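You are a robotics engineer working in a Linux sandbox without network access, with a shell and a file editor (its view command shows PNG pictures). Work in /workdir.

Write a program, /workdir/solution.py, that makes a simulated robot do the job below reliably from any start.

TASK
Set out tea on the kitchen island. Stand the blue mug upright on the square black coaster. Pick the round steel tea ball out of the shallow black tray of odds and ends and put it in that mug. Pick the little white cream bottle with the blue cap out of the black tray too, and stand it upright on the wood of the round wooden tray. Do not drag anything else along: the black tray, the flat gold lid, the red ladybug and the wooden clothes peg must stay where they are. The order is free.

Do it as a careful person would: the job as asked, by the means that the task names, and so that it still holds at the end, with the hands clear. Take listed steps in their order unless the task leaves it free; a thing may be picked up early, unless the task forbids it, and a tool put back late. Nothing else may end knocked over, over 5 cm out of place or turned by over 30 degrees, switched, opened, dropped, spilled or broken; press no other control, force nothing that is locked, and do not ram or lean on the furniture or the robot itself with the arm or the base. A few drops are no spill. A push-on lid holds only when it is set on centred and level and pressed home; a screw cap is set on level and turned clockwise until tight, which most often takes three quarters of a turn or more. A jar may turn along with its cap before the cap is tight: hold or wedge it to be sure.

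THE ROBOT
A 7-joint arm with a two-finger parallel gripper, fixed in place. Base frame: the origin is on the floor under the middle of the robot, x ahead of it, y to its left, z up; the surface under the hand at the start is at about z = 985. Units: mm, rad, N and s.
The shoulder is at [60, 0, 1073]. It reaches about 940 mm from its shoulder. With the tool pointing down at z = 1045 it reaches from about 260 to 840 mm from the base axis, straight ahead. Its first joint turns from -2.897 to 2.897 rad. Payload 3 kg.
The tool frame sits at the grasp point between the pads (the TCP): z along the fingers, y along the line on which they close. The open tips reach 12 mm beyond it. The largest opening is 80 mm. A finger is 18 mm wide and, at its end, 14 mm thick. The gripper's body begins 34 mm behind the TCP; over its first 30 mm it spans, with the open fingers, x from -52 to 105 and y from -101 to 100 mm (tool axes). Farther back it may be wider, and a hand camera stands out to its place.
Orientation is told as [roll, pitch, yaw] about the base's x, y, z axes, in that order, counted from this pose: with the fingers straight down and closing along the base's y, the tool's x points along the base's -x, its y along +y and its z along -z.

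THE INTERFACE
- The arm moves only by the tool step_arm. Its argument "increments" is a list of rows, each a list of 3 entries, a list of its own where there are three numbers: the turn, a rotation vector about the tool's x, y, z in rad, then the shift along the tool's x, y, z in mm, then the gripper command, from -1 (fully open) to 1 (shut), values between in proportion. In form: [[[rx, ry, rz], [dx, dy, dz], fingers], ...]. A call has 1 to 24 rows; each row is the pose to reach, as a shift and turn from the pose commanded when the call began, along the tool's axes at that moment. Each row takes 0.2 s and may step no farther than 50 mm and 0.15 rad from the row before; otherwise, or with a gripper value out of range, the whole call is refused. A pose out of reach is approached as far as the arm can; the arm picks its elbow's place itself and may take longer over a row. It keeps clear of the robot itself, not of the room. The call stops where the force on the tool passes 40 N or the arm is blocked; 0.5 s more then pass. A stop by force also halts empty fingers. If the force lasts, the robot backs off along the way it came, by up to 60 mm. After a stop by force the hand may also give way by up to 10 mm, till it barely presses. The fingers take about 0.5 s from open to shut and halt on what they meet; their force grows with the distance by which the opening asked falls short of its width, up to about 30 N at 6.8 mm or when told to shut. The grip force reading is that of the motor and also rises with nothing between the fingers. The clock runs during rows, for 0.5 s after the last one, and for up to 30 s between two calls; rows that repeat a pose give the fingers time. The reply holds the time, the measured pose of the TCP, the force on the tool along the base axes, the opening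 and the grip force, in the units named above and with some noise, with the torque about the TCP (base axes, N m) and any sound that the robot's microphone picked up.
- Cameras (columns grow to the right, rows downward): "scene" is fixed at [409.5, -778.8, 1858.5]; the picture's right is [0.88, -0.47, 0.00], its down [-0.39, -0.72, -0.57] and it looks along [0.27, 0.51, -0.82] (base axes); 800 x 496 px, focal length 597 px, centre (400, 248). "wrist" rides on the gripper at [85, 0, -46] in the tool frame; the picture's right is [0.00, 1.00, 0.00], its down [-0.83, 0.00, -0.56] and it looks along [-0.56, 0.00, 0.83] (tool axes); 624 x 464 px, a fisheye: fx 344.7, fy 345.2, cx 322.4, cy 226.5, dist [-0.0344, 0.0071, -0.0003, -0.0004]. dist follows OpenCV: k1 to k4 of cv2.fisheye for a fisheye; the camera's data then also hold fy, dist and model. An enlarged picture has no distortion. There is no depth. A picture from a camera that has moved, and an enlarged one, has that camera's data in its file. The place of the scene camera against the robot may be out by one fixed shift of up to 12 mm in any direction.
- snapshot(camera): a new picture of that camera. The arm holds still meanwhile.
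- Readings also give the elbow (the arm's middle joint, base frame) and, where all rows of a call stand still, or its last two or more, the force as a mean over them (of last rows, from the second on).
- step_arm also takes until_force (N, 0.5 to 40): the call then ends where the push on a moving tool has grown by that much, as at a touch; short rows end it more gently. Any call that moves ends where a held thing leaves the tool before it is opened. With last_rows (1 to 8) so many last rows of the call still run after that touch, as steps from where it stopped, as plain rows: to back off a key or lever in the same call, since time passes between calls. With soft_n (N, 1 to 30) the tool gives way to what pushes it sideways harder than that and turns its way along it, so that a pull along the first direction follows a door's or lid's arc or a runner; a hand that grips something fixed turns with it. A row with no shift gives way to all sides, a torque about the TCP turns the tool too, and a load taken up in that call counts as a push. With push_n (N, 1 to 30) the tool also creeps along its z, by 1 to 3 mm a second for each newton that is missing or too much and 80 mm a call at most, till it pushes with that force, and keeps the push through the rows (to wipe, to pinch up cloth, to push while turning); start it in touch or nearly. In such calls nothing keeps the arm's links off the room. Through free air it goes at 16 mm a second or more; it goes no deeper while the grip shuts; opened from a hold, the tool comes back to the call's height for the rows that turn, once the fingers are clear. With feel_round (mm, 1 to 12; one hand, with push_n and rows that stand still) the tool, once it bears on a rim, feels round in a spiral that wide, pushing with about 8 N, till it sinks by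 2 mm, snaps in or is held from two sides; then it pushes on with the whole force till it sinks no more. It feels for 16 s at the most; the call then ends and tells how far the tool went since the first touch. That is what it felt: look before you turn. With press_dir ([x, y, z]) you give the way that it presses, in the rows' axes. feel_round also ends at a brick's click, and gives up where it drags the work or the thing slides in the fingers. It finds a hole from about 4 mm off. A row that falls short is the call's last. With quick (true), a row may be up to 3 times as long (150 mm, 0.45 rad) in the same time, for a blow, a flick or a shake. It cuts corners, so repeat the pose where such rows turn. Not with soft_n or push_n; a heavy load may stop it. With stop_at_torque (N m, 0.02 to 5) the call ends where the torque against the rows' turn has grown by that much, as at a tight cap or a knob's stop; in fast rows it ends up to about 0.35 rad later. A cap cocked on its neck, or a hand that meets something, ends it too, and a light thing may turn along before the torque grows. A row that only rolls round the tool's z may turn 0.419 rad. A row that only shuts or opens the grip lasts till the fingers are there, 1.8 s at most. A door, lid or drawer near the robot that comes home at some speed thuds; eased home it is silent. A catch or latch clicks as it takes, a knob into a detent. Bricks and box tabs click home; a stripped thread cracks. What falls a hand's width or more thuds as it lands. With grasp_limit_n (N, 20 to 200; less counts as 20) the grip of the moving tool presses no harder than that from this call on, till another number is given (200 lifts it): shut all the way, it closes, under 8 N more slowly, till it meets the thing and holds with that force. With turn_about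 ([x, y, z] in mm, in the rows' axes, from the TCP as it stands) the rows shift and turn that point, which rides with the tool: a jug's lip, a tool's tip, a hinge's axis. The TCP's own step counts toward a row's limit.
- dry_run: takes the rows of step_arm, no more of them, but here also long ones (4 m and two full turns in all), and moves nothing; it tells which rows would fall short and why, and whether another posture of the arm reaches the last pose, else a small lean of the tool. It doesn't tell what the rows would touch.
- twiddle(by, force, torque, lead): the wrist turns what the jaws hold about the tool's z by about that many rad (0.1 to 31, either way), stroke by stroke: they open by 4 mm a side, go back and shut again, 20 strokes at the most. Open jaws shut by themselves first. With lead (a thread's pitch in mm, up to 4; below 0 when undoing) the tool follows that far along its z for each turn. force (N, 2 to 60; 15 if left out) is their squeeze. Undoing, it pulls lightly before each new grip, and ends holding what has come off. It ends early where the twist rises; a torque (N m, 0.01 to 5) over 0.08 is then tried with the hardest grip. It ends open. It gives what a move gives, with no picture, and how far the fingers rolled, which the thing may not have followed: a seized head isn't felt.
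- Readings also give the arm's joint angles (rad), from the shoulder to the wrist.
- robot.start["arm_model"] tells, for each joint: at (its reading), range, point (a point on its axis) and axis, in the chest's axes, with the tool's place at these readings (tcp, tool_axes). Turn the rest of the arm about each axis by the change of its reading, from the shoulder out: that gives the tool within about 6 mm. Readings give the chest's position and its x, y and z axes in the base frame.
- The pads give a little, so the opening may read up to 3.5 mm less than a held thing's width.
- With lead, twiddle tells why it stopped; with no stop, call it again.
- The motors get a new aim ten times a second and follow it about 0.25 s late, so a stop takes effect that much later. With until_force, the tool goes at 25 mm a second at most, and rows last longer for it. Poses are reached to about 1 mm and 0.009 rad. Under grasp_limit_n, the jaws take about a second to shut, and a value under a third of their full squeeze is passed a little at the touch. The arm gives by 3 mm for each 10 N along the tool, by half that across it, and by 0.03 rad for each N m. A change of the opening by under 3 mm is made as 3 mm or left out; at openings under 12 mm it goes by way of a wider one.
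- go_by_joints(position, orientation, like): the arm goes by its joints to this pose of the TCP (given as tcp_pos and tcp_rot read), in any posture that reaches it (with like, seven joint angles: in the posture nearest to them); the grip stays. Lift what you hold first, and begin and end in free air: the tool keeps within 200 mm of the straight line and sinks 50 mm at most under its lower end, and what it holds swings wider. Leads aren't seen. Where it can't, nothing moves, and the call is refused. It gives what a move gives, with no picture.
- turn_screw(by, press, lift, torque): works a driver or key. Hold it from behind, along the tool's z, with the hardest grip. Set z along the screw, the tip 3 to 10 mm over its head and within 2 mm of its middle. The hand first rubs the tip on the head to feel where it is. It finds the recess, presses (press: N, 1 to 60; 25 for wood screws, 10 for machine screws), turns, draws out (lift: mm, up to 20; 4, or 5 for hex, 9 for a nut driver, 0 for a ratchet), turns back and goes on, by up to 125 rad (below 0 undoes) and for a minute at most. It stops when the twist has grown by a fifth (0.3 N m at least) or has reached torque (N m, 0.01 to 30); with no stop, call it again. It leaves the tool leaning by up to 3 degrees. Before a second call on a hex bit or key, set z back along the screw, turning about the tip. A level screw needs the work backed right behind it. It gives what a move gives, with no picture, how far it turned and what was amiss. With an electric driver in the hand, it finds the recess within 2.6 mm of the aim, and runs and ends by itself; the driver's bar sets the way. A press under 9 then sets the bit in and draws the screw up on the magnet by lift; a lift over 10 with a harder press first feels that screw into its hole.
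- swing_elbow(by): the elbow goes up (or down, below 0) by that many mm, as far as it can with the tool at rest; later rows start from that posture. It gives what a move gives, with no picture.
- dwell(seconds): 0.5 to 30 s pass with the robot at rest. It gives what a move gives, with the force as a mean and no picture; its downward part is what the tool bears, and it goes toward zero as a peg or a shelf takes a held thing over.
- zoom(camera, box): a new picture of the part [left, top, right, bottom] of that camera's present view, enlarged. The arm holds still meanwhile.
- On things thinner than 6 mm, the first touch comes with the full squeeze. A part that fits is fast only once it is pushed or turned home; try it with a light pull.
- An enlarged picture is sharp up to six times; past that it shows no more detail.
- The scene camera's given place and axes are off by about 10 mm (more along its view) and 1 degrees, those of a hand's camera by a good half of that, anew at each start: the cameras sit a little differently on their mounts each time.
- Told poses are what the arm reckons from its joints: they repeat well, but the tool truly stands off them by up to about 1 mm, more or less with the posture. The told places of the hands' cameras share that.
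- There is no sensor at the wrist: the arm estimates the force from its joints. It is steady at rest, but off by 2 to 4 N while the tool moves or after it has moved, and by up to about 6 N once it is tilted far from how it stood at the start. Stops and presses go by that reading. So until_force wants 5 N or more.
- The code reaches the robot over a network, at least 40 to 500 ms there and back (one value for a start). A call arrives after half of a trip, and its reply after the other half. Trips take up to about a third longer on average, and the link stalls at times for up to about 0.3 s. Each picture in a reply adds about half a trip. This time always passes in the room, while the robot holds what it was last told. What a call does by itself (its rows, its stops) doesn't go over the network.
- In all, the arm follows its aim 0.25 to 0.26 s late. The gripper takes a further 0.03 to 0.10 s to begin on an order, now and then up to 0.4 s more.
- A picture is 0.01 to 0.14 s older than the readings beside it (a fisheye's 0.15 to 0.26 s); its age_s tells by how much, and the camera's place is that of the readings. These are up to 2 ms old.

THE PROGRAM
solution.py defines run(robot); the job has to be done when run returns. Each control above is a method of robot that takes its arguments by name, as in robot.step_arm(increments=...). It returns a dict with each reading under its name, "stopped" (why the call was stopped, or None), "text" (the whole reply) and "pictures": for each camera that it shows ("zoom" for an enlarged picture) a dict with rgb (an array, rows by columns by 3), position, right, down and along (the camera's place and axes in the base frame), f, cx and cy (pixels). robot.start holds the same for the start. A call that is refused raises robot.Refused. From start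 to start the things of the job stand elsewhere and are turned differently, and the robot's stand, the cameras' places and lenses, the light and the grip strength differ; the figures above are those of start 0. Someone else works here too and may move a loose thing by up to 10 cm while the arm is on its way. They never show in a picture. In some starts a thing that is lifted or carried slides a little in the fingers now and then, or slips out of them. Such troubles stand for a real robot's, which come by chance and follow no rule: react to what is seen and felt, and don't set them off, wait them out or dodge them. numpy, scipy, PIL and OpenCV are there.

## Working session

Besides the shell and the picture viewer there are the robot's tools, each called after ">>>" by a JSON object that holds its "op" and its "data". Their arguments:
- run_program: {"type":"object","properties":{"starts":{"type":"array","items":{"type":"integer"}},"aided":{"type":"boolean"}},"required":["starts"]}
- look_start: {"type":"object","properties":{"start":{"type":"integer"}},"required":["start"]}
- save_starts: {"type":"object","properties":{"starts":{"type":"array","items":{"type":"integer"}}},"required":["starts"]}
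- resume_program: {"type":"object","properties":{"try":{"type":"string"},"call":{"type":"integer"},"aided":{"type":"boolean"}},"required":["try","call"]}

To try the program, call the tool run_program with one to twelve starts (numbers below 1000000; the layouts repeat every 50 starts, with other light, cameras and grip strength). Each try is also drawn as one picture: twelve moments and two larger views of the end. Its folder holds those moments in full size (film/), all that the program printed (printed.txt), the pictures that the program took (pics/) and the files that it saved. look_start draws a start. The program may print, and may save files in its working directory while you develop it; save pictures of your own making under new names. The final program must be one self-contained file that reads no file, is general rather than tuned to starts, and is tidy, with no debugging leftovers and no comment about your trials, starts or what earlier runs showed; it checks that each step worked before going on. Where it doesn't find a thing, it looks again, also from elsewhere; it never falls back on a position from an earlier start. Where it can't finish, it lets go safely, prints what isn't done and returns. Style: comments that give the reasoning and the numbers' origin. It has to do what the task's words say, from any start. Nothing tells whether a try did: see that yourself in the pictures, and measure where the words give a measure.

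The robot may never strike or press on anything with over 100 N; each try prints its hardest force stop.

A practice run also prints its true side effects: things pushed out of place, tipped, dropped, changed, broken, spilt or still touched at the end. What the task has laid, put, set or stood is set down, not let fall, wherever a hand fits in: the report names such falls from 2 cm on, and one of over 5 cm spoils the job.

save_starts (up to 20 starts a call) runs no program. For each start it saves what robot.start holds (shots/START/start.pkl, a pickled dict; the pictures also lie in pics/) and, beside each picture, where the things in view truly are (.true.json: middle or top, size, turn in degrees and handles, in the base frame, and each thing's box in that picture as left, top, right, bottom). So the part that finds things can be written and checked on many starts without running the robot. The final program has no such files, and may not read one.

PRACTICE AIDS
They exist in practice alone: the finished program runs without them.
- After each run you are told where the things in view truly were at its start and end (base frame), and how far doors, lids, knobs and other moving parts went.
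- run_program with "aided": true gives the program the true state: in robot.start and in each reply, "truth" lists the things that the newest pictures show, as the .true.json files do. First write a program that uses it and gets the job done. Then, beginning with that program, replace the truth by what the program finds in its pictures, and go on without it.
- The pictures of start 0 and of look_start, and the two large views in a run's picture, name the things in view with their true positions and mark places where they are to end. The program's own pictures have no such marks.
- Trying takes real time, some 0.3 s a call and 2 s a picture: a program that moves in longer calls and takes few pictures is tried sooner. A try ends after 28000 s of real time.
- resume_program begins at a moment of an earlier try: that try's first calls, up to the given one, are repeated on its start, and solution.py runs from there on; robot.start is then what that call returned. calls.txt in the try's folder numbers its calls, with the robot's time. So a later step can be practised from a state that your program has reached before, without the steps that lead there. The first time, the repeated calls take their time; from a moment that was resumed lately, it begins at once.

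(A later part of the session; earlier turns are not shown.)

View /workdir/runs/034_start15/film.png

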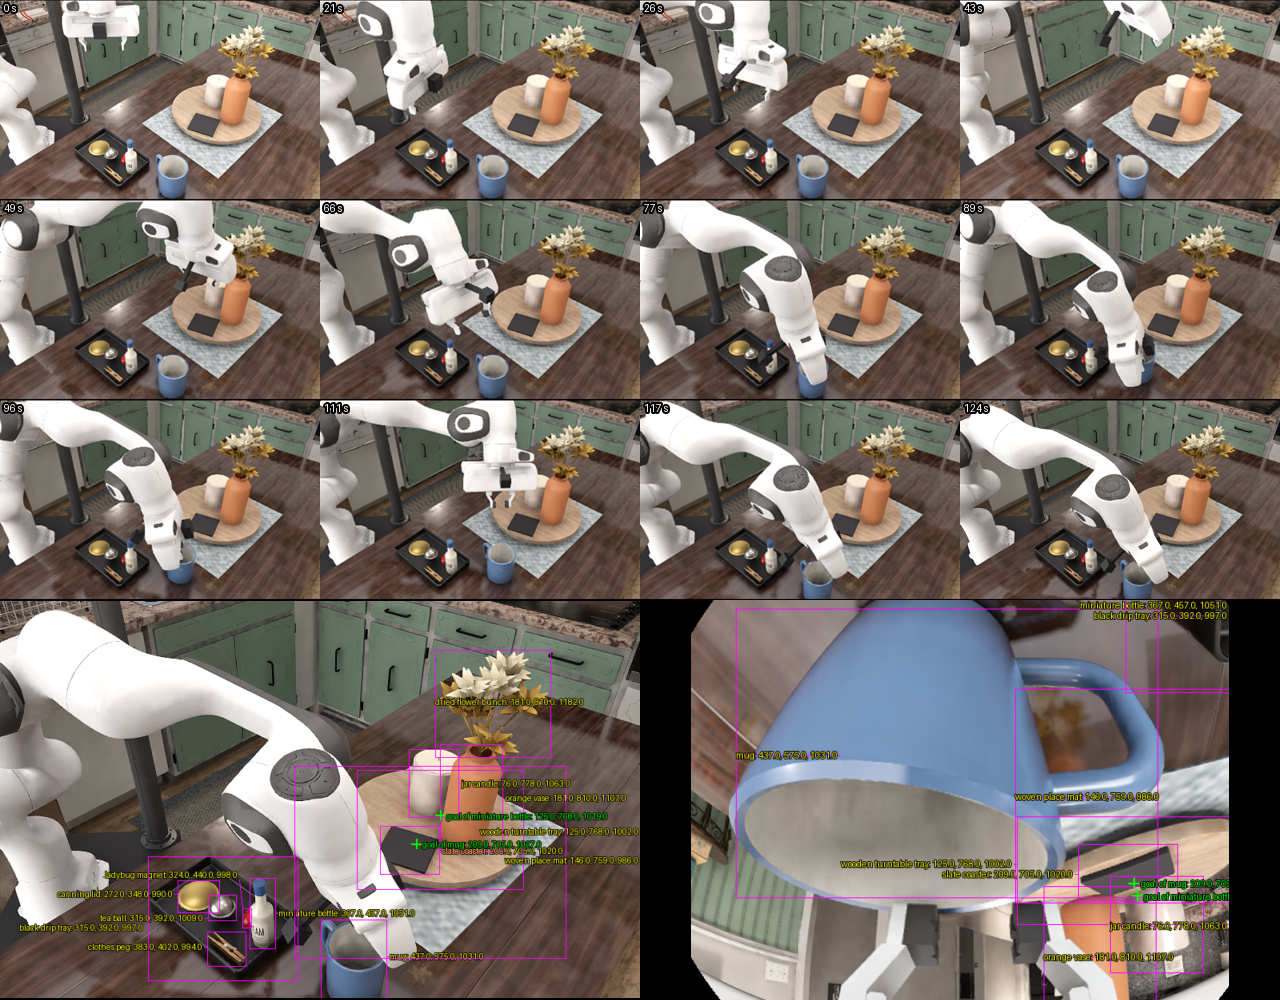

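```bash
cd /workdir; wc -l src/*.py; cat src/a_head.py src/c_move.py
```

```text
   82 src/a_head.py
  343 src/b_see.py
  254 src/c_move.py
  662 src/d_job.py
   37 src/x1.py
   29 src/x2.py
   17 src/x3.py
   35 src/x4.py
   27 src/x5.py
   83 src/z_dev.py
 1569 total
"""Set out tea: the bottle onto the wooden tray, the tea ball into the mug, the mug onto the coaster.

The bottle goes first, because it stands in the hand's way over the ball. The ball goes in while the mug is
still on the island, because the flowers hang over the coaster. Things are found by fitting their outlines to
the pictures, and each is looked at again just before it is touched and after it has been left.

Units are mm, rad and N, in the base frame.
A place is [x, y, z of the thing's foot, turn]. A pose of the tool is [x, y, z, roll, pitch, yaw].
"""
from collections import namedtuple
from contextlib import suppress
from itertools import chain

import cv2
import numpy as np
from scipy.ndimage import map_coordinates
from scipy.spatial.transform import Rotation

# The island's height is given with the task; the other measures are those of the things themselves.
ISLAND = 985.0
TRAY_FLOOR, TRAY_RIM = ISLAND + 4, ISLAND + 25
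TRAY_SIZE = np.array([213.0, 122.0])        # along the inner edge of the rim
WOOD, WOOD_RADIUS = ISLAND + 31, 165.0
COASTER_SIDE, COASTER_THICKNESS = 90.0, 8.0
MUG_RADIUS, MUG_HEIGHT, MUG_FLOOR = 40.0, 92.0, 6.0
HANDLE = np.array([(52, 77), (62, 77), (70, 69), (73, 52), (70, 35), (60, 27)], float)  # (out from axis, up)
BOTTLE_RADIUS, BOTTLE_HEIGHT = 17.0, 125.0
BALL_RADIUS = 20.0

UP = np.array([0.0, 0.0, 1.0])


class Trouble(Exception):
    """A step did not go as planned; the job looks again and starts that step anew."""


class Stuck(Trouble):
    """A step has no way, or its thing is not to be seen: it has to wait till the other steps are done."""


def unit(v):
    return v / np.maximum(np.linalg.norm(v, axis=-1, keepdims=True), 1e-9)


def dot(a, b):
    return (a * b).sum(-1, keepdims=True)


def wrap(angle):
    return (angle + np.pi) % (2 * np.pi) - np.pi


def heading(angle):
    return np.stack([np.cos(angle), np.sin(angle), np.zeros_like(angle)], -1)


def circle(count):
    return np.arange(count) * 2 * np.pi / count


def apart(a, b):
    """Distance in the plan view."""
    return np.linalg.norm(a[..., :2] - b[..., :2], axis=-1)


def combinations(*choices):
    return [grid.ravel() for grid in np.meshgrid(*choices, indexing="ij")]


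def patch(centre, radius, step):
    """Grid points [x, y] that fill a circle."""
    ticks = step * np.arange(-int(radius / step), int(radius / step) + 1)
    points = np.stack(combinations(ticks, ticks), 1)
    return centre[:2] + points[np.hypot(*points.T) <= radius]


def around(place, radius, step):
    """Copies of a place or pose, moved to the points of a patch round it."""
    points = patch(place, radius, step)
    return np.c_[points, np.tile(place[2:], (len(points), 1))]


# ---------------------------------------------------------------------------------------------- the arm

# From the task's description of the robot and the joint axes of its arm model.
SHOULDER = np.array([60.0, 0.0, 1073.0])
UPPER_ARM, FOREARM, FOREARM_CRANK = 326.6, 392.8, 0.212
WRIST_BACK, WRIST_SIDE = 207.4, 88.0        # from the TCP back along the tool, then across to the wrist joint
CAMERA = np.array([85.0, 0.0, -46.0])
YAWS = circle(36)
AMPLE_ROOM, LEAST_ROOM = 15.0, 3.0      # on the way; places are known to some 2 mm, and the arm cuts corners

# The mast on the robot's stand and the box on its top (x, y, radius, bottom, top), measured in scene pictures.
MAST = [(-150, 180, 40, 0, 1430), (-120, 180, 110, 1420, 1650)]

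# Balls (x, y, z, radius) in the tool frame that cover the gripper's body, its camera and the wrist.
HAND = np.array([(0, y, -52, 18) for y in np.linspace(-84, 84, 11)]
                + [(x, y, z, 20) for x in (-11, 11) for z in (-76, -98) for y in np.linspace(-82, 82, 7)]
                + [(-41, 0, -54, 18), (-41, 0, -70, 18), (93, 0, -64, 26), (55, 0, -88, 16), (0, 75, -125, 18),
                   (-42, -42, -135, 32), (-60, -60, -135, 24)]
                + [(0, 0, z, 50) for z in (-135, -175, -215, -240)], float)
NOTHING = np.zeros((0, 4))


def fingers(opening):
    """Balls that cover the tips (18 x 14 mm, to 12 mm beyond the TCP) and the knuckles above them."""
    tip = [(x, opening / 2 + y, 9, 3) for x in (-6.5, 0, 6.5) for y in (2.5, 12)] + [(0, opening / 2 + 16, -16, 11)]
    return np.vstack([tip, np.array(tip) * [1, -1, 1, 1]])


def bearing(point):
    """The way that the arm points to reach it."""
    return np.arctan2(point[..., 1] - SHOULDER[1], point[..., 0] - SHOULDER[0])


def tool_axes(poses):
    return Rotation.from_euler("xyz", poses[..., 3:]).as_matrix() @ np.diag([-1.0, 1.0, -1.0])


def pose_at(point, yaw, lean=0.0, roll=0.0):
    """Poses whose fingers lean toward the direction `yaw`, away from the camera.

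    The yaw is unwrapped round the middle of the last joint's range, 45 degrees past the way the arm points,
    so that a plain blend of two poses never winds that joint through its stop.
    """
    x, y, z, yaw, lean, roll = np.broadcast_arrays(*np.moveaxis(np.asarray(point, float), -1, 0), yaw, lean, roll)
    middle = bearing(np.stack([x, y], -1)) + np.pi / 4
    return np.stack([x, y, z, roll, -lean, middle + wrap(yaw - middle)], -1)


def shifted(poses, shift):
    return np.concatenate([poses[..., :3] + shift, poses[..., 3:]], -1)


def backed_off(poses, distance=20):
    """Drawn back along the fingers and raised by 40 mm."""
    return shifted(poses, 40 * UP - distance * tool_axes(poses)[..., 2])


def in_hand(balls, pose):
    """Balls given in the base frame, as they ride in the tool frame once gripped at `pose`."""
    return np.c_[(balls[:, :3] - pose[:3]) @ tool_axes(pose), balls[:, 3]]


def riding(balls, poses):
    return poses[:, None, :3] + np.einsum("nij,kj->nki", tool_axes(poses), balls[:, :3])


def arm_shape(poses):
    """Balls along the arm in its elbow-up posture (centres, radii), and how far it is from its limits (mm)."""
    axes = tool_axes(poses)
    along = axes[:, :, 2]
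    hub = poses[:, :3] - WRIST_BACK * along
    forearm = unit(hub - SHOULDER)
    for _ in range(4):      # the wrist's offset and the forearm's direction depend on each other
        link = unit(forearm - dot(forearm, along) * along)
        wrist = hub - WRIST_SIDE * link
        span, out = np.linalg.norm(wrist - SHOULDER, axis=1, keepdims=True), unit(wrist - SHOULDER)
        up = unit(UP - out[:, 2:] * out)
        drop = np.arccos(np.clip((span ** 2 + FOREARM ** 2 - UPPER_ARM ** 2) / (2 * span * FOREARM), -1, 1))
        forearm = np.cos(drop + FOREARM_CRANK) * out - np.sin(drop + FOREARM_CRANK) * up
    elbow = wrist - FOREARM * (np.cos(drop) * out - np.sin(drop) * up)
    bend = np.arccos(np.clip(dot(forearm, along), -1, 1))
    twist = wrap(np.arctan2(dot(link, axes[:, :, 1]), -dot(link, axes[:, :, 0])) + np.pi / 4)
    left = unit(np.cross(forearm, along))
    centres = np.stack([wrist, wrist + 85 * left, wrist + 85 * left - 80 * forearm,
                        wrist + 60 * left - 160 * forearm, wrist - 240 * forearm, elbow], 1)
    radii = np.array([58, 48, 45, 50, 60, 80])
    # The stretched arm spans 719 mm. Near the last two joints' stops, or with a straight wrist, the robot would
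    # swing its elbow down toward the island; a hundredth of a radian counts as a millimetre. It dodges its own
    # mast by itself, which gains it some 45 mm.
    slack = np.min([2 * (714 - span), span - 260, 100 * (bend - 0.25), 100 * (2.9 - bend),
                    100 * (2.62 - np.abs(twist)), 2 * (clearance(centres, radii, MAST)[:, None] + 45)], 0)
    return centres, radii, slack[:, 0]


def clearance(centres, radii, obstacles):
    """The least gap between sets of balls and upright cylinders (x, y, radius, bottom, top)."""
    least = np.full(centres.shape[:-1], np.inf)
    for x, y, radius, bottom, top in obstacles:
        across = np.hypot(centres[..., 0] - x, centres[..., 1] - y) - radius
        over = np.maximum(centres[..., 2] - top, bottom - centres[..., 2])
        gap = np.hypot(np.maximum(across, 0), np.maximum(over, 0)) + np.minimum(np.maximum(across, over), 0)
        least = np.minimum(least, gap)
    return (least - radii).min(-1)


def room(poses, obstacles, load=NOTHING):
    """The margin at each pose, in mm, to the obstacles and to the arm's limits; below 0 it can't be taken."""
    balls = np.vstack([HAND, load])
    centres, radii, slack = arm_shape(poses)
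    return np.min([slack, clearance(centres, radii, obstacles),
                   clearance(riding(balls, poses), balls[:, 3], obstacles)], 0)


def length(a, b):
    """How far the hand goes between two poses; its rim is some 100 mm from the TCP."""
    return np.linalg.norm((b - a)[..., :3], axis=-1) + 100 * np.linalg.norm((b - a)[..., 3:], axis=-1)


def rows_through(poses, step):
    """Poses along straight legs, at most `step` mm and 0.12 rad apart (a row may turn by 0.15)."""
    legs = []
    for a, b in zip(poses, poses[1:]):
        count = int(np.ceil(max(1, np.linalg.norm((b - a)[:3]) / step, np.abs(b - a)[3:].sum() / 0.12)))
        legs.append(np.linspace(a, b, count + 1)[1:])
    return np.vstack(legs)


def least_room(starts, ends, obstacles, load):
    """The least margin along each of the straight legs."""
    starts, ends = np.broadcast_arrays(np.atleast_2d(starts), ends)
    poses = np.linspace(starts, ends, 3 + int(length(starts, ends).max() / 20), axis=1)
    return room(poses.reshape(-1, 6), obstacles, load).reshape(len(starts), -1).min(1)


def ways_out(pose, obstacles, load, keep_lean):
    """Poses that the hand can go to straight from this one, and the margin on the way to each.

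    It rises, and draws back toward the shoulder or along its fingers. As the pose itself may be in a tight spot,
    a way that gets no tighter counts as free.
    """
    inward = bearing(pose) + np.pi
    rise, back, angle, straighten = combinations(
        [0, 40, 90, 160, 260], [0, 60, 130, 220], [inward, inward - 0.9, inward + 0.9, pose[5] + np.pi],
        [0] if keep_lean else [0, 1])
    poses = shifted(np.tile(pose, (len(rise), 1)), rise[:, None] * UP + back[:, None] * heading(angle))
    poses[:, 3:5] *= 1 - straighten[:, None]
    poses = np.unique(poses, axis=0)
    margins, tight = least_room(pose, poses, obstacles, load), room(pose[None], obstacles, load)[0] - 2
    passable = margins >= min(LEAST_ROOM, tight)
    return poses[passable], np.where(margins >= tight, AMPLE_ROOM, np.minimum(margins, AMPLE_ROOM))[passable]


def route(start, goal, obstacles, load, keep_lean):
    """Corners of a short and roomy way to the goal, or None. `keep_lean` is for a load that has to stay upright.

    The hand gets clear at either end first, and turns on the leg between the two.
    """
    (outs, out_room), (ins, in_room) = (ways_out(end, obstacles, load, keep_lean) for end in (start, goal))
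    i, j = combinations(range(len(outs)), range(len(ins)))
    outs, ins, end_room = outs[i], ins[j], np.minimum(out_room[i], in_room[j])
    order = np.argsort(length(start, outs) + length(outs, ins) + length(ins, goal) - 50 * end_room)
    order = order[np.unique(np.geomspace(1, len(order), 900).astype(int)) - 1]      # all short ways, few long ones
    best, way = LEAST_ROOM, None
    for batch in np.array_split(order, len(order) // 20 + 1):
        margins = np.minimum(least_room(outs[batch], ins[batch], obstacles, load), end_room[batch])
        if margins.max() > best:
            best, way = margins.max(), [outs[batch[margins.argmax()]], ins[batch[margins.argmax()]], goal]
        if best == AMPLE_ROOM:
            break
    return way


def level_route(start, goal, obstacles, load):
    """Corners of a way that goes round things instead of over them, or None."""
    corners = around((start + goal) / 2, 320, 40)
    margins = np.minimum(least_room(start, corners, obstacles, load), least_room(corners, goal, obstacles, load))
    best = np.argmax(np.minimum(margins, AMPLE_ROOM) - 0.03 * (length(start, corners) + length(corners, goal)))
    return [corners[best], goal] if margins[best] > LEAST_ROOM else None


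class Arm:
    """Moves to poses of the base frame. Each call starts from the measured pose, so that no error adds up."""

    def __init__(self, robot):
        self.robot = robot
        self.opening = 80.0
        self.take(robot.start)

    def take(self, readings):
        self.readings = readings
        roll, pitch, yaw = readings["tcp_rot"]
        self.pose = pose_at(readings["tcp_pos"], yaw, -pitch, roll)
        self.width = readings["gripper_width"]

    def send(self, rows, **options):
        """Run the rows; gives why the robot stopped, or None."""
        for first in range(0, len(rows), 24):
            part, axes = rows[first:first + 24], tool_axes(self.pose)
            turns = Rotation.from_matrix(axes.T @ tool_axes(part)).as_rotvec()
            shifts = (part[:, :3] - self.pose[:3]) @ axes
            grip = 1 - self.opening / 40
            self.take(self.robot.step_arm(
                increments=[[turn.tolist(), shift.tolist(), grip] for turn, shift in zip(turns, shifts)], **options))
            if self.readings["stopped"]:
                return self.readings["stopped"]
            miss = self.pose - part[-1]
            if np.linalg.norm(miss[:3]) > 6 or np.abs(wrap(miss[3:])).max() > 0.05:
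                raise Trouble("the arm fell short of its aim")
        return None

    def move(self, *goals, step=40):
        """Move through free air. The last pose is repeated, as the arm and its pictures lag by 0.25 s each."""
        stopped = self.send(rows_through([self.pose, *goals, goals[-1]], step))
        if stopped:
            raise Trouble(f"the arm was stopped: {stopped}")

    def is_twisted(self):
        """Left to itself the upper arm rolls ever farther: the elbow leaves the place that arm_shape reckons with,
        and at last the shoulder turns over and meets its stop."""
        return abs(self.readings["joint angles"][2]) > 0.8

    def untwist(self):
        """Bring the upper arm's roll back to nought. The hand swings out by some 100 mm and returns."""
        joints = self.readings["joint angles"]
        like = [float(bearing(self.pose)), 0, 0, joints[3], 0, *joints[5:]]
        self.take(self.robot.go_by_joints(
            position=self.readings["tcp_pos"], orientation=self.readings["tcp_rot"], like=like))

    def feel(self, goal, force):
        """Move slowly toward the goal; True if something was touched on the way.

        The force reading wanders by 2 to 4 N in motion, so a touch counts only if it comes again at the same
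        place after the tool has drawn back a little.
        """
        touch, back = None, 3 * unit((self.pose - goal)[:3])
        for _ in range(5):
            stopped = self.send(rows_through([self.pose, goal], 3), until_force=force)
            if not stopped:
                return False
            if "left the tool" in stopped:
                raise Trouble(f"the arm was stopped: {stopped}")
            if touch is not None and np.linalg.norm(self.pose[:3] - touch) < 1.5:
                break
            touch = self.pose[:3]
            self.move(shifted(self.pose, back))
        return True

    def grip(self, opening):
        """Set the fingers and give them the 0.6 s that they need; gives the width that they then have."""
        self.opening = opening
        self.send(np.tile(self.pose, (3, 1)))
        return self.width
```

```bash
cd /workdir; cat src/d_job.py
```

```text
# ---------------------------------------------------------------------------------------------- the job

FLOWER_TOP = WOOD + 330
ALOFT = np.r_[SHOULDER[:2], FLOWER_TOP + 90]        # over the shoulder, at a height where the hand meets nothing
CAP_GRIP = BOTTLE_HEIGHT - 17       # low on the cap, with the tips beside the neck, so that a slide loses nothing
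CAP_OPENING = 56                    # 20 mm to spare on each side of the cap
BALL_GRIP = 7       # the TCP above the ball's middle: the tips pass its equator by 5 mm and stay over the floor
SLIDE = 28                          # how far the bottle can slide and still be held
LIFT, HOVER = SLIDE + 24, SLIDE + 7     # the black tray's wall is 21 mm high
SKIM = 20           # the mug's height over what it crosses: less than the fingers reach into it
RIM_OPENING = 26    # 11 mm to spare on each side of the mug's wall


def mug_balls(mug):
    """Balls that cover the mug, for keeping it clear of things while it is carried."""
    rings = [np.c_[mug[:3] + (MUG_RADIUS - r) * heading(circle(8)) + z * UP, np.full(8, r + 1)]
             for z, r in ((8, 8), (35, 16), (72, 16))]
    return np.vstack(rings + [np.r_[mug[:3] + 65 * heading(mug[3]) + z * UP, 16] for z in (37, 67)])


def bottle_balls(bottle):
    """They reach 15 mm under its foot; with the usual margin, that leaves room for any slide."""
    return np.array([[*(bottle[:3] + z * UP), BOTTLE_RADIUS] for z in np.linspace(BOTTLE_RADIUS - 15, 75, 5)])


def rim_grip(foot, yaw, lean, side):
    """Poses that pinch the mug's wall, with the mug on the hand's right (side 1) or left (side -1).

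    The mug's weight levers against the pinch, so the fingers reach in as deep as they can: to 4 mm short of
    where the gripper's body meets the rim, which a leaning hand does sooner.
    """
    depth = np.interp(abs(lean), np.radians([0, 20, 34, 52]), [28, 23, 16, 5])
    wall = foot[..., :3] + (MUG_RADIUS - 2) * side * heading(yaw + np.pi / 2) - 3 * np.sin(lean) * heading(yaw)
    return pose_at(wall + (MUG_HEIGHT - depth) * UP, yaw, lean)


def carried(place, grip, pose):
    """Where an upright thing that was gripped at its place is once the hand has gone on to `pose`."""
    foot = pose[:3] + tool_axes(pose) @ tool_axes(grip).T @ (place[:3] - grip[:3])
    return np.r_[foot, place[3] + pose[5] - grip[5]]


def room_to_grip(poses, lift, obstacles, opening):
    """The least margin at the poses, with the thing lifted, and with the hand backed off."""
    stages = poses, shifted(poses, lift * UP), backed_off(poses)
    return np.min([room(stage, obstacles, fingers(opening)) for stage in stages], 0)


class Job:
    def __init__(self, robot):
        self.robot, self.arm = robot, Arm(robot)
        self.mount = np.zeros(6)
        self.casts = [colour_cast(robot.start["pictures"]["wrist"]["rgb"])]
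        self.at = {}                # the places of the things, as last seen
        self.vase_doubt = 90.0      # how far off a first sight of the vase, with no calibration, may be
        self.held = None            # the name of the thing in the fingers
        self.load = NOTHING         # its balls in the tool frame
        self.origin = None          # the pose and the opening with which to put it back after trouble
        self.doubted = None         # the place at which a last look has not found its thing
        self.ball_rides = False     # whether the ball has gone into the mug, and so goes where that goes
        self.regrips_left = 8       # so that misread pictures can't keep a thing from its place for good

    # What is known of the room.

    def level(self, points):
        """The height of what a thing would stand on at points [x, y]."""
        z = np.full(len(points), ISLAND)
        if "tray" in self.at:
            z[self.inside("tray", TRAY_SIZE, points)] = TRAY_FLOOR
        if "wood" in self.at:
            z[apart(points, self.at["wood"]) < WOOD_RADIUS] = WOOD
        return z

    def level_or_coaster(self, points):
        z = self.level(points)
        if "coaster" in self.at:
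            z[self.inside("coaster", COASTER_SIDE, points)] = self.at["coaster"][2] + COASTER_THICKNESS
        return z

    def inside(self, name, size, points):
        place = self.at[name]
        own_axes = heading(place[3] + np.array([0, np.pi / 2]))[:, :2]
        return (np.abs((points[:, :2] - place[:2]) @ own_axes.T) < size / 2).all(1)

    def standing_things(self, *but):
        """Upright cylinders (x, y, radius, bottom, top) round everything tall."""
        doubt = self.vase_doubt
        shapes = {"vase": [(0, 40 + doubt, 0, 182), (0, 60 + doubt, 182, 219), (0, 85 + doubt, 209, 330)],
                  "candle": [(0, 46, 0, 96)],
                  "bottle": [(0, BOTTLE_RADIUS, 0, BOTTLE_HEIGHT)],
                  "mug": [(0, MUG_RADIUS, 0, MUG_HEIGHT), (55, 12, 0, 82), (70, 12, 0, 82)]}
        return [(*(place[:3] + out * heading(place[3]))[:2], radius, place[2] + bottom, place[2] + top)
                for name, place in self.at.items() if name not in but
                for out, radius, bottom, top in shapes.get(name, [])]

    def obstacles(self, *but):
        flat = [(0, 0, 3000, 0, ISLAND)]
        if "wood" in self.at:
            flat.append((*self.at["wood"][:2], WOOD_RADIUS, 0, WOOD))
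        if "coaster" in self.at:
            coaster = self.at["coaster"]
            flat.append((*coaster[:2], COASTER_SIDE / np.sqrt(2), 0, coaster[2] + COASTER_THICKNESS))
        if "tray" in self.at and "tray" not in but:
            tray = self.at["tray"]
            flat += [(*(tray[:3] + out * heading(tray[3]))[:2], 85, 0, TRAY_RIM) for out in (-55, 0, 55)]
        if "vase" not in self.at:       # the flowers may be anywhere that the hand could meet them
            flat.append((*(SHOULDER[:2] + 1000 * unit(self.arm.pose[:2] - SHOULDER[:2])), 700, 0, FLOWER_TOP))
        return flat + self.standing_things(*but)

    def low_things(self):
        """What the finger tips could meet in the black tray: its floor, its walls and the ladybug's dome."""
        tray = self.at["tray"]
        half = TRAY_SIZE / 2 + 2
        wall = [(x, y) for x in np.linspace(-half[0], half[0], 55) for y in (-half[1], half[1])]
        wall += [(x, y) for x in (-half[0], half[0]) for y in np.linspace(-half[1], half[1], 32)]
        low = [(*(tray[:3] + x * heading(tray[3]) + y * heading(tray[3] + np.pi / 2))[:2], 4, 0, TRAY_RIM + 1)
               for x, y in wall]
        low.append((*tray[:2], 125, 0, TRAY_FLOOR))
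        if "ladybug" in self.at:
            low += [(*self.at["ladybug"][:2], r, 0, TRAY_FLOOR + z) for r, z in ((22, 9), (16, 15), (9, 19))]
        return low

    # Going and looking.

    def burden(self):
        return np.vstack([fingers(self.arm.opening), self.load])

    def travel(self, *goals):
        """Go to the first of the goals to which there is a way, mending the arm's posture first where need be."""
        if self.arm.is_twisted() and not self.held:
            with suppress(Trouble, self.robot.Refused):
                self.withdraw()
                self.arm.untwist()
        self.go(*goals)

    def go(self, *goals):
        for goal in goals:
            way = route(self.arm.pose, goal, self.obstacles(self.held), self.burden(), self.held in ("bottle", "mug"))
            if way is not None:
                return self.arm.move(*way, step=30 if self.held == "mug" else 42)
        raise Stuck("no free way for the arm")

    def withdraw(self):
        """Take the hand well clear of everything."""
        bearings, yaws = combinations(np.linspace(-1.4, 1.4, 15), YAWS)
        poses = pose_at(ALOFT + 400 * heading(bearings), yaws)
        worth = np.minimum(room(poses, self.obstacles()), 100) - 0.05 * length(self.arm.pose, poses)
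        self.go(poses[worth.argmax()])

    def turning(self, poses):
        return np.abs(poses[:, 5] - self.arm.pose[5])

    def snapshot(self):
        picture = self.robot.snapshot(camera="wrist")["pictures"]["wrist"]
        if len(self.casts) < 7:         # from the survey's wide views; close ones are filled by one colour
            self.casts.append(colour_cast(picture["rgb"]))
        return View(picture, np.median(self.casts, 0), self.mount)

    def look_at(self, point, distance, yaw=None, slant=0.0, but=()):
        """A picture of the point from that distance, `slant` off the vertical and with the hand near `yaw`.

        The picture is free of the fingers from 0 to 45 degrees off the tool's axis; the point goes near the
        middle of that. Room for the arm and a clear line of sight come before the wishes.
        """
        yaws, leans, dips, distances = combinations(
            YAWS, np.radians(np.arange(-30, 41, 10)), np.radians([18, 28]), distance * np.array([1, 1.3]))
        axes = tool_axes(pose_at(point, yaws, leans))
        sight = np.cos(dips)[:, None] * axes[:, :, 2] - np.sin(dips)[:, None] * axes[:, :, 0]
        poses = pose_at(point - distances[:, None] * sight - axes @ CAMERA, yaws, leans)
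        margin = room(poses, self.obstacles(self.held), self.burden())
        share = np.linspace(0.2, 1, 9)
        cone = point - (distances[:, None] * share)[..., None] * sight[:, None]
        blocked = np.maximum(-clearance(cone, 50 * (1 - share), self.standing_things(*but)), 0)
        cost = (40 * np.abs(np.arccos(np.minimum(-sight[:, 2], 1)) - slant) + 25 * (distances / distance - 1)
                + (3 * self.turning(poses) if yaw is None else 25 * np.abs(wrap(yaws - yaw)))
                + 0.7 * blocked - np.minimum(margin, 30))
        order = np.argsort(cost)
        self.travel(*poses[order[margin[order] >= 12][:50:10]])
        return self.snapshot()

    def middle(self, name):
        return self.at[name][:3] + LOOKS[name].height * UP

    def note(self, views, name, near, radius, level):
        """Keep the thing's place if it is found."""
        place = find(views, name, near, radius, level)
        if place is not None:
            self.at[name] = place
        return place is not None

    def sight(self, view, name, radius, enough=None):
        """Search near the thing's last place and note the new one; gives how far it lies off, or None."""
        last, level = self.at[name], self.level_or_coaster
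        if name == "coaster":       # the mug may stand on it
            level = self.level
            view.hide(self.standing_things("vase"))
        place = find([view], name, last, radius, level, enough)
        if place is None:
            return None
        if name == "mug":
            place[3] = last[3]
        self.at[name] = place
        return apart(place, last)

    def locate(self, name):
        """Look at a thing from close above; where it isn't, look from ever farther off and from other sides."""
        last = self.at[name]
        for misses in range(7):
            if misses:
                view = self.look_at(self.middle(name), 220 + 40 * misses, self.arm.pose[5] + 2, 0.3, but=[name])
                if self.sight(view, name, 130 + 70 * misses) is None:
                    continue
            for _ in range(2):      # only a sight from straight above is exact
                view = self.look_at(self.middle(name), 210, but=[name])
                off = self.sight(view, name, 130)
                if off is None:
                    break
                if off < 25:
                    return view
            self.at[name] = last
        raise Stuck(f"the {name} is not to be seen")

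    def locate_mug(self):
        views = [self.locate("mug")]
        while (direction := handle_direction(views, self.at["mug"])) is None:
            if len(views) == 4:
                raise Stuck("the mug's handle is not to be seen")
            views.append(self.look_at(self.middle("mug"), 250, self.arm.pose[5] + 2, 0.4, but=["mug"]))
        self.at["mug"][3] = direction
        return views[0]

    def confirm(self, name):
        """A last look from where the hand is: someone may have moved the thing meanwhile.

        The view is not the best, so a poor match will do if it is at the right place. Along the line of sight
        that place is told some three times less well than across it. If the thing has been seen from above at
        the very place that was doubted before, the view is at fault: the blue mug may stand behind the blue cap.
        """
        view, last, middle = self.snapshot(), self.at[name], self.middle(name)
        seen = self.sight(view, name, 30, 0.65 * LOOKS[name].enough) is not None
        shift, sight = self.middle(name) - middle, unit(middle - view.eye)
        if not seen or np.linalg.norm(shift - 2 / 3 * dot(shift, sight) * sight) > 8:     # what the fingers can spare
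            doubted, self.doubted = self.doubted, last.copy()
            if doubted is None or apart(doubted, last) > 3:
                raise Trouble(f"the {name} is no longer where it was")
        self.at[name] = last        # the look from above was the more exact one

    # The survey.

    def sweep(self):
        """Pictures from above the flowers, to either side in turn; that also takes the arm out of the scene's way."""
        ahead = bearing(np.array(self.robot.start["tcp_pos"]))
        for turn in np.clip(ahead + np.array([0, 0.6, -0.6, 1.2, -1.2]), -1.6, 1.6):        # short of the mast
            with suppress(Trouble):
                self.travel(pose_at(ALOFT + 400 * heading(turn), turn))
            yield [self.robot.snapshot(camera=camera)["pictures"][camera] for camera in ("wrist", "scene")]

    def find_roughly(self, first_pictures):
        """Find the lid (for the black tray), the vase (for the wooden one) and the mug, in uncalibrated pictures.

        The room's clutter can match by up to 0.7, so the search goes on till each has been seen clearly better.
        """
        levels = {"lid": TRAY_FLOOR, "vase": WOOD, "mug": ISLAND}
        sights, unsure = dict.fromkeys(levels, Sight(0, None)), levels
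        for pictures in chain([first_pictures], self.sweep()):
            views = [View(picture, colour_cast(picture["rgb"]), np.zeros(6)) for picture in pictures]
            for name in unsure:
                if (sight := clearest(views, name, SHOULDER, 1100, levels[name])).score > sights[name].score:
                    sights[name] = sight
            if not (unsure := [name for name in levels if sights[name].score < 0.76]):
                break
        if missing := [name for name in levels if sights[name].place is None]:
            raise Trouble(f"not to be seen: {', '.join(missing)}")
        self.at.update({name: sight.place for name, sight in sights.items()})

    def survey_black_tray(self):
        """Look at it from four sides, calibrate the hand camera on its things, and measure the tray.

        The tray is known to be round the lid, so its best match counts even if it is poor, as before calibration.
        """
        ahead = bearing(self.middle("lid"))
        views = [self.look_at(self.middle("lid"), 340, ahead - np.pi / 2)]
< truncated lines 283-383 >
...     self.arm.move(backed_off(self.arm.pose), step=15)

    def rise(self, z):
        """Go up to that height, drawing the arm in as far as its reach calls for."""
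        if z > self.arm.pose[2]:
            inward = unit((SHOULDER - self.arm.pose[:3]) * [1, 1, 0])
            above = shifted(self.arm.pose, (z - self.arm.pose[2]) * UP)
            poses = np.array([shifted(above, back * inward) for back in range(0, 200, 10)])
            self.arm.move(poses[np.argmax(arm_shape(poses)[2] > 4)], step=20)

    def recover(self):
        """After trouble: put back what is still held, note where a lost thing fell, and get the hand clear."""
        if self.held and self.arm.grip(0) > 2:
            grip, opening = self.origin
            with suppress(Trouble):         # with no way back, it is set down right here
                self.travel(shifted(grip, LIFT * UP))
            with suppress(Trouble):
                self.arm.feel(shifted(self.arm.pose, (grip[2] - 14 - self.arm.pose[2]) * UP), 6)
            self.note_load()
            with suppress(Trouble):
                self.let_go(opening)
        elif self.held:
            self.note_load()
        self.held, self.load = None, NOTHING
        with suppress(Trouble):
            self.rise(min(self.arm.pose[2] + 50, WOOD + BOTTLE_HEIGHT + 40))

    def note_load(self):
        self.at[self.held][:2] = riding(self.load, self.arm.pose[None])[0].mean(0)[:2]

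    def first_carriable(self, name, plans, balls):
        """The best of the plans (worth, grip, pose to set down at) along which the thing can be carried."""
        for _, pick, put in sorted(plans, key=lambda plan: -plan[0]):
            load = np.vstack([fingers(0), in_hand(balls, pick)])
            if route(shifted(pick, LIFT * UP), shifted(put, HOVER * UP), self.obstacles(name), load, True):
                return pick, put
        raise Stuck(f"no way to bring the {name} to its place")

    # The bottle.

    def bottle_is_set(self):
        self.locate("bottle")
        bottle = self.at["bottle"]
        on_wood = apart(bottle, self.at["wood"]) < WOOD_RADIUS - BOTTLE_RADIUS
        return on_wood and not self.inside("coaster", COASTER_SIDE + 2 * BOTTLE_RADIUS, bottle[None])[0]

    def free_spots(self):
        """Spots on the bare wood for the bottle, and their worth: well inside, and out of the mug's way."""
        spots = patch(self.at["wood"], WOOD_RADIUS - BOTTLE_RADIUS - 18, 10)
        spots = spots[apart(spots, self.at["coaster"]) > COASTER_SIDE / np.sqrt(2) + BOTTLE_RADIUS + 15]
        feet = np.c_[spots, np.full(len(spots), WOOD)]
        gaps = clearance(feet[:, None] + 40 * UP, BOTTLE_RADIUS, self.standing_things("bottle"))
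        feet, gaps = feet[gaps > 15], gaps[gaps > 15]
        worth = 0.2 * np.minimum(gaps, 40) - 0.4 * np.maximum(apart(feet, self.at["wood"]), 100)
        with suppress(Stuck):
            pick, put = self.plan_mug("bottle")
            path = rows_through([shifted(pick, 60 * UP), shifted(put, SKIM * UP), put, backed_off(put)], 30)
            balls = np.vstack([HAND, in_hand(mug_balls(self.at["mug"]), pick)])
            for index, (x, y, _) in enumerate(feet):
                gap = clearance(riding(balls, path), balls[:, 3], [(x, y, BOTTLE_RADIUS, 0, WOOD + BOTTLE_HEIGHT)])
                worth[index] += 0.6 * min(gap.min(), 35)
        return feet, worth

    def plan_bottle(self):
        """The grip on the cap and the pose for setting down. They share one lean, so the bottle stays upright."""
        obstacles, (feet, comfort) = self.obstacles("bottle"), self.free_spots()
        spot, yaws = combinations(np.arange(len(feet)), YAWS[::2])
        plans = []
        for lean in np.radians([0, 12, 24, 35, 45, 55, 65]):
            picks = pose_at(self.at["bottle"][:3] + CAP_GRIP * UP, YAWS, lean)
            puts = pose_at(feet[spot] + CAP_GRIP * UP, yaws, lean)
            pick_room, put_room = (room_to_grip(poses, LIFT, obstacles, CAP_OPENING) for poses in (picks, puts))
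            # Turning takes time, and the bottle is safest when it is not long in the air.
            worth = (np.minimum(pick_room, 30)[:, None] + np.minimum(put_room, 30) - 100 * (put_room < 10)
                     + comfort[spot] - 25 * lean - 4 * np.abs(picks[:, None, 5] - puts[:, 5]))
            i, j = np.unravel_index(worth.argmax(), worth.shape)
            if min(pick_room[i], put_room[j]) > 5:
                plans.append((worth[i, j], picks[i], puts[j]))
        return self.first_carriable("bottle", plans, bottle_balls(self.at["bottle"]))

    def set_bottle(self):
        pick, put = self.plan_bottle()
        self.arm.opening = CAP_OPENING
        self.travel(shifted(pick, 50 * UP))
        self.confirm("bottle")
        self.take_hold("bottle", pick, (12, 24), bottle_balls(self.at["bottle"]))
        self.lift(LIFT)
        self.check_slide(sag(self.snapshot(), carried(self.at["bottle"], pick, self.arm.pose)) > 8)  # 4 if well held
        self.travel(shifted(put, HOVER * UP))
        self.set_down(put, 46)
        self.at["bottle"] = np.r_[put[:2], WOOD, 0]

    # The tea ball.

    def ball_is_in(self):
        view, mug = self.locate_mug(), self.at["mug"]
        if self.ball_rides or apart(self.at["ball"], mug) < MUG_RADIUS:
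            self.at["ball"][:2] = mug[:2]
            self.ball_rides = holds_ball(view, mug) or holds_ball(
                self.look_at(self.middle("mug"), 210, self.arm.pose[5] + 2, but=["mug"]), mug)
        if not self.ball_rides:
            self.locate("ball")
            self.ball_rides = apart(self.at["ball"], mug) < MUG_RADIUS
        return self.ball_rides

    def plan_ball(self):
        """The grip on the ball and the opening to come with. In a corner, a roll lifts one tip over the wall."""
        overs, ease = self.over_mug()
        centre, obstacles, low = self.middle("ball"), self.obstacles("tray"), self.low_things()
        yaws, leans, rolls = combinations(YAWS, np.radians([0, 18, 34]), np.radians([0, -20, 20]))
        poses = pose_at(centre, yaws, leans, rolls)
        poses = shifted(poses, -BALL_GRIP * tool_axes(poses)[:, :, 2])
        margin = np.minimum(room(poses, obstacles), room(backed_off(poses), obstacles))
        onward = np.max(ease - 8 * np.abs(poses[:, None, 5] - overs[:, 5]), 1)      # little turning with the ball
        plans = []
        for opening in (56, 51, 47):        # the flange is 43 mm across
            tips = clearance(riding(fingers(opening), poses), fingers(opening)[:, 3], low + obstacles)
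            worth = (6 * np.minimum(tips, 7) + 1.2 * opening + np.minimum(margin, 25) - 100 * (margin < 5)
                     + onward - 20 * leans - 25 * np.abs(rolls))
            i = worth.argmax()
            if margin[i] >= 5 and tips[i] > -2:
                plans.append((worth[i], poses[i], opening))
        if not plans:
            raise Stuck("no way to get the fingers round the ball")
        return max(plans, key=lambda plan: plan[0])[1:]

    def over_mug(self):
        """Poses that hold the ball 20 mm clear over the mug's mouth, and their worth: upright is best."""
        yaws, leans = combinations(YAWS, np.radians(np.arange(0, 46, 5)))
        poses = pose_at(self.middle("mug") + (BALL_RADIUS + 20) * UP, yaws, leans)
        poses = shifted(poses, -(BALL_GRIP + 1) * tool_axes(poses)[:, :, 2])
        margin = np.minimum(room(poses, self.obstacles()), room(shifted(poses, -55 * UP), self.obstacles("mug")))
        if margin.max() < 5:
            raise Stuck("no way to reach over the mug")
        return poses[margin >= 5], (np.minimum(margin, 20) - 50 * leans)[margin >= 5]

    def put_ball_in(self):
        pick, self.arm.opening = self.plan_ball()
        self.travel(shifted(pick, -55 * tool_axes(pick)[:, 2]))
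        self.confirm("ball")
        self.take_hold("ball", pick, (32, 45), np.array([[*self.middle("ball"), BALL_RADIUS + 2]]))
        self.lift(LIFT)
        for _ in range(4):      # the mug may have been moved meanwhile; the ball hides a part of its rim
            overs, ease = self.over_mug()
            self.travel(over := overs[np.argmax(ease - 8 * self.turning(overs))])
            off = self.sight(self.snapshot(), "mug", 40, 0.45)
            if off is not None and off < 8:
                break
            self.locate_mug()
        else:
            raise Trouble("the mug does not stay put")
        self.check_hold()
        # The fingers fit into the mouth up to their knuckles; from there the ball has to be let go.
        if self.arm.feel(shifted(over, -66 * UP), 5):
            self.arm.move(shifted(self.arm.pose, 2 * UP))
        self.check_hold()
        if self.arm.pose[2] > self.middle("mug")[2] + 20:
            raise Trouble("the ball does not go into the mug")
        for opening in (45, 50, 56):        # no wider than it takes, or the fingers push on the mug
            self.arm.grip(opening)
            if self.arm.grip(26) < 31:
                break
        self.held, self.load, self.ball_rides = None, NOTHING, True
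        self.arm.move(over, step=15)

    # The mug.

    def mug_is_set(self):
        if apart(self.at["mug"], self.at["coaster"]) > 2 * MUG_RADIUS:
            return False
        self.locate("mug")
        for turn in (0, 1.5, 1.5):      # under the mug only about one side of the coaster shows
            view = self.look_at(self.middle("coaster"), 280, self.arm.pose[5] + turn, 0.6, but=["mug"])
            if self.sight(view, "coaster", 90, 0.45) is not None:
                break
        else:
            self.locate("coaster")
        return apart(self.at["mug"], self.at["coaster"]) < 8        # its whole foot, 74 mm across, is on it

    def plan_mug(self, *but):
        """The grip on the rim and the pose for setting down. They share lean and side, but not the yaw."""
        mug, obstacles = self.at["mug"], self.obstacles("mug", *but)
        goal = self.at["coaster"][:3] + COASTER_THICKNESS * UP
        handle_there = goal + 70 * heading(mug[3] + YAWS - YAWS[:, None]) + 50 * UP     # [pick's yaw, put's yaw]
        handle_room = clearance(handle_there[:, :, None], 12, self.standing_things("mug", *but))
        plans = []
        for side, lean in zip(*combinations([1, -1], np.radians([0, 10, 20, 27, 34, 40, 46, 52, -10, -20, -30]))):
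            # Held by one side of its rim, the mug hangs with its foot some 3 mm toward that side.
            picks = rim_grip(mug, YAWS, lean, side)
            puts = rim_grip(goal - 3 * side * heading(YAWS + np.pi / 2), YAWS, lean, side)
            pick_room = room_to_grip(picks, LIFT, obstacles, RIM_OPENING)
            put_room = room_to_grip(puts, SKIM, obstacles, RIM_OPENING)
            # The outer finger needs a good 30 degrees between itself and the handle.
            pick_room = np.minimum(pick_room, 100 * (np.abs(wrap(YAWS + side * np.pi / 2 - mug[3])) - 0.55))
            margin = np.minimum(np.minimum(pick_room[:, None], put_room), handle_room)
            # Once there is ample room, the least lean is best, as it gives the deepest grip.
            spare = np.minimum(pick_room, 50)[:, None] + np.minimum(put_room, 50)
            worth = (np.minimum(margin, AMPLE_ROOM) + 0.03 * spare - 35 * lean ** 2
                     - 1.5 * np.abs(picks[:, None, 5] - puts[:, 5]))
            i, j = np.unravel_index(worth.argmax(), worth.shape)
            if margin[i, j] > 2:
                plans.append((worth[i, j], picks[i], puts[j]))
        return self.first_carriable("mug", plans, mug_balls(mug))

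    def skim_to_wood(self, put, lifted):
        """Carry the mug low over the island to the edge of the wooden tray, where there is such a way.

        Should it slide, it then comes to stand before it is out of the fingers. Dragged on from there it would
        topple within some 75 mm, so after every 60 mm it is compared with its picture when just `lifted`.
        """
        obstacles, stops = self.obstacles("mug"), around(np.r_[put[:2], self.arm.pose[2], put[3:]], 200, 10)
        margins = room(stops, obstacles, self.burden())
        stop = stops[np.argmin(apart(stops, put) - 20 * np.minimum(margins, AMPLE_ROOM))]
        if way := level_route(self.arm.pose, stop, obstacles, self.burden()):
            rows = rows_through([self.arm.pose, *way], 30)
            for first in range(0, len(rows), 2):
                stretch = rows[first:first + 2]
                self.origin = shifted(stretch[-1], -SKIM * UP), RIM_OPENING
                self.arm.move(*stretch)
                self.check_hold()
                self.check_slide(drift(lifted, self.snapshot()) > 3)        # under 2 if well held

    def set_mug(self):
        if apart(self.at["mug"], self.at["coaster"]) > 2 * MUG_RADIUS:
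            self.locate("coaster")
        self.locate_mug()
        mug, (pick, put) = self.at["mug"], self.plan_mug()
        self.arm.opening = RIM_OPENING
        self.travel(backed_off(pick))
        self.confirm("mug")
        self.take_hold("mug", pick, (2, 11), mug_balls(mug))
        gripped = self.snapshot()
        self.lift(SKIM)
        lifted = self.snapshot()
        self.check_slide(drift(gripped, lifted) > 5)        # up to 4 as the pads take its weight
        if mug[2] == ISLAND:
            self.skim_to_wood(put, lifted)
        self.travel(shifted(put, SKIM * UP))
        self.set_down(put, RIM_OPENING)
        self.at["mug"] = carried(mug, pick, put)

    # The whole.

    def achieve(self, is_done, act):
        """Look, and act until a look shows the step done. A slip or a moved thing only costs another try."""
        for _ in range(12):
            try:
                if is_done():
                    return True
                act()
            except (Trouble, self.robot.Refused) as trouble:
                print(f"Trouble: {trouble}")
                self.recover()
                if isinstance(trouble, Stuck):
                    break
        return False


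def run(robot):
    job = Job(robot)
    steps = {"the bottle on the wooden tray": (job.bottle_is_set, job.set_bottle),
             "the tea ball in the mug": (job.ball_is_in, job.put_ball_in),
             "the mug on the coaster": (job.mug_is_set, job.set_mug)}
    done = dict.fromkeys(steps, False)
    try:
        job.survey()
        # A later round checks that all still holds, and takes up what had no way before the others were done.
        for later in (False, True, True):
            for what, (is_done, act) in steps.items():
                done[what] = job.achieve(is_done, act)
            if later and all(done.values()):
                break
    except (Trouble, robot.Refused) as trouble:
        print(f"Stopping: {trouble}")
    with suppress(Trouble, robot.Refused):
        if job.held:
            job.recover()
        job.withdraw()
    undone = [what for what in steps if not done[what]]
    print(f"Not done: {'; '.join(undone)}." if undone else "Tea is set out.")
```

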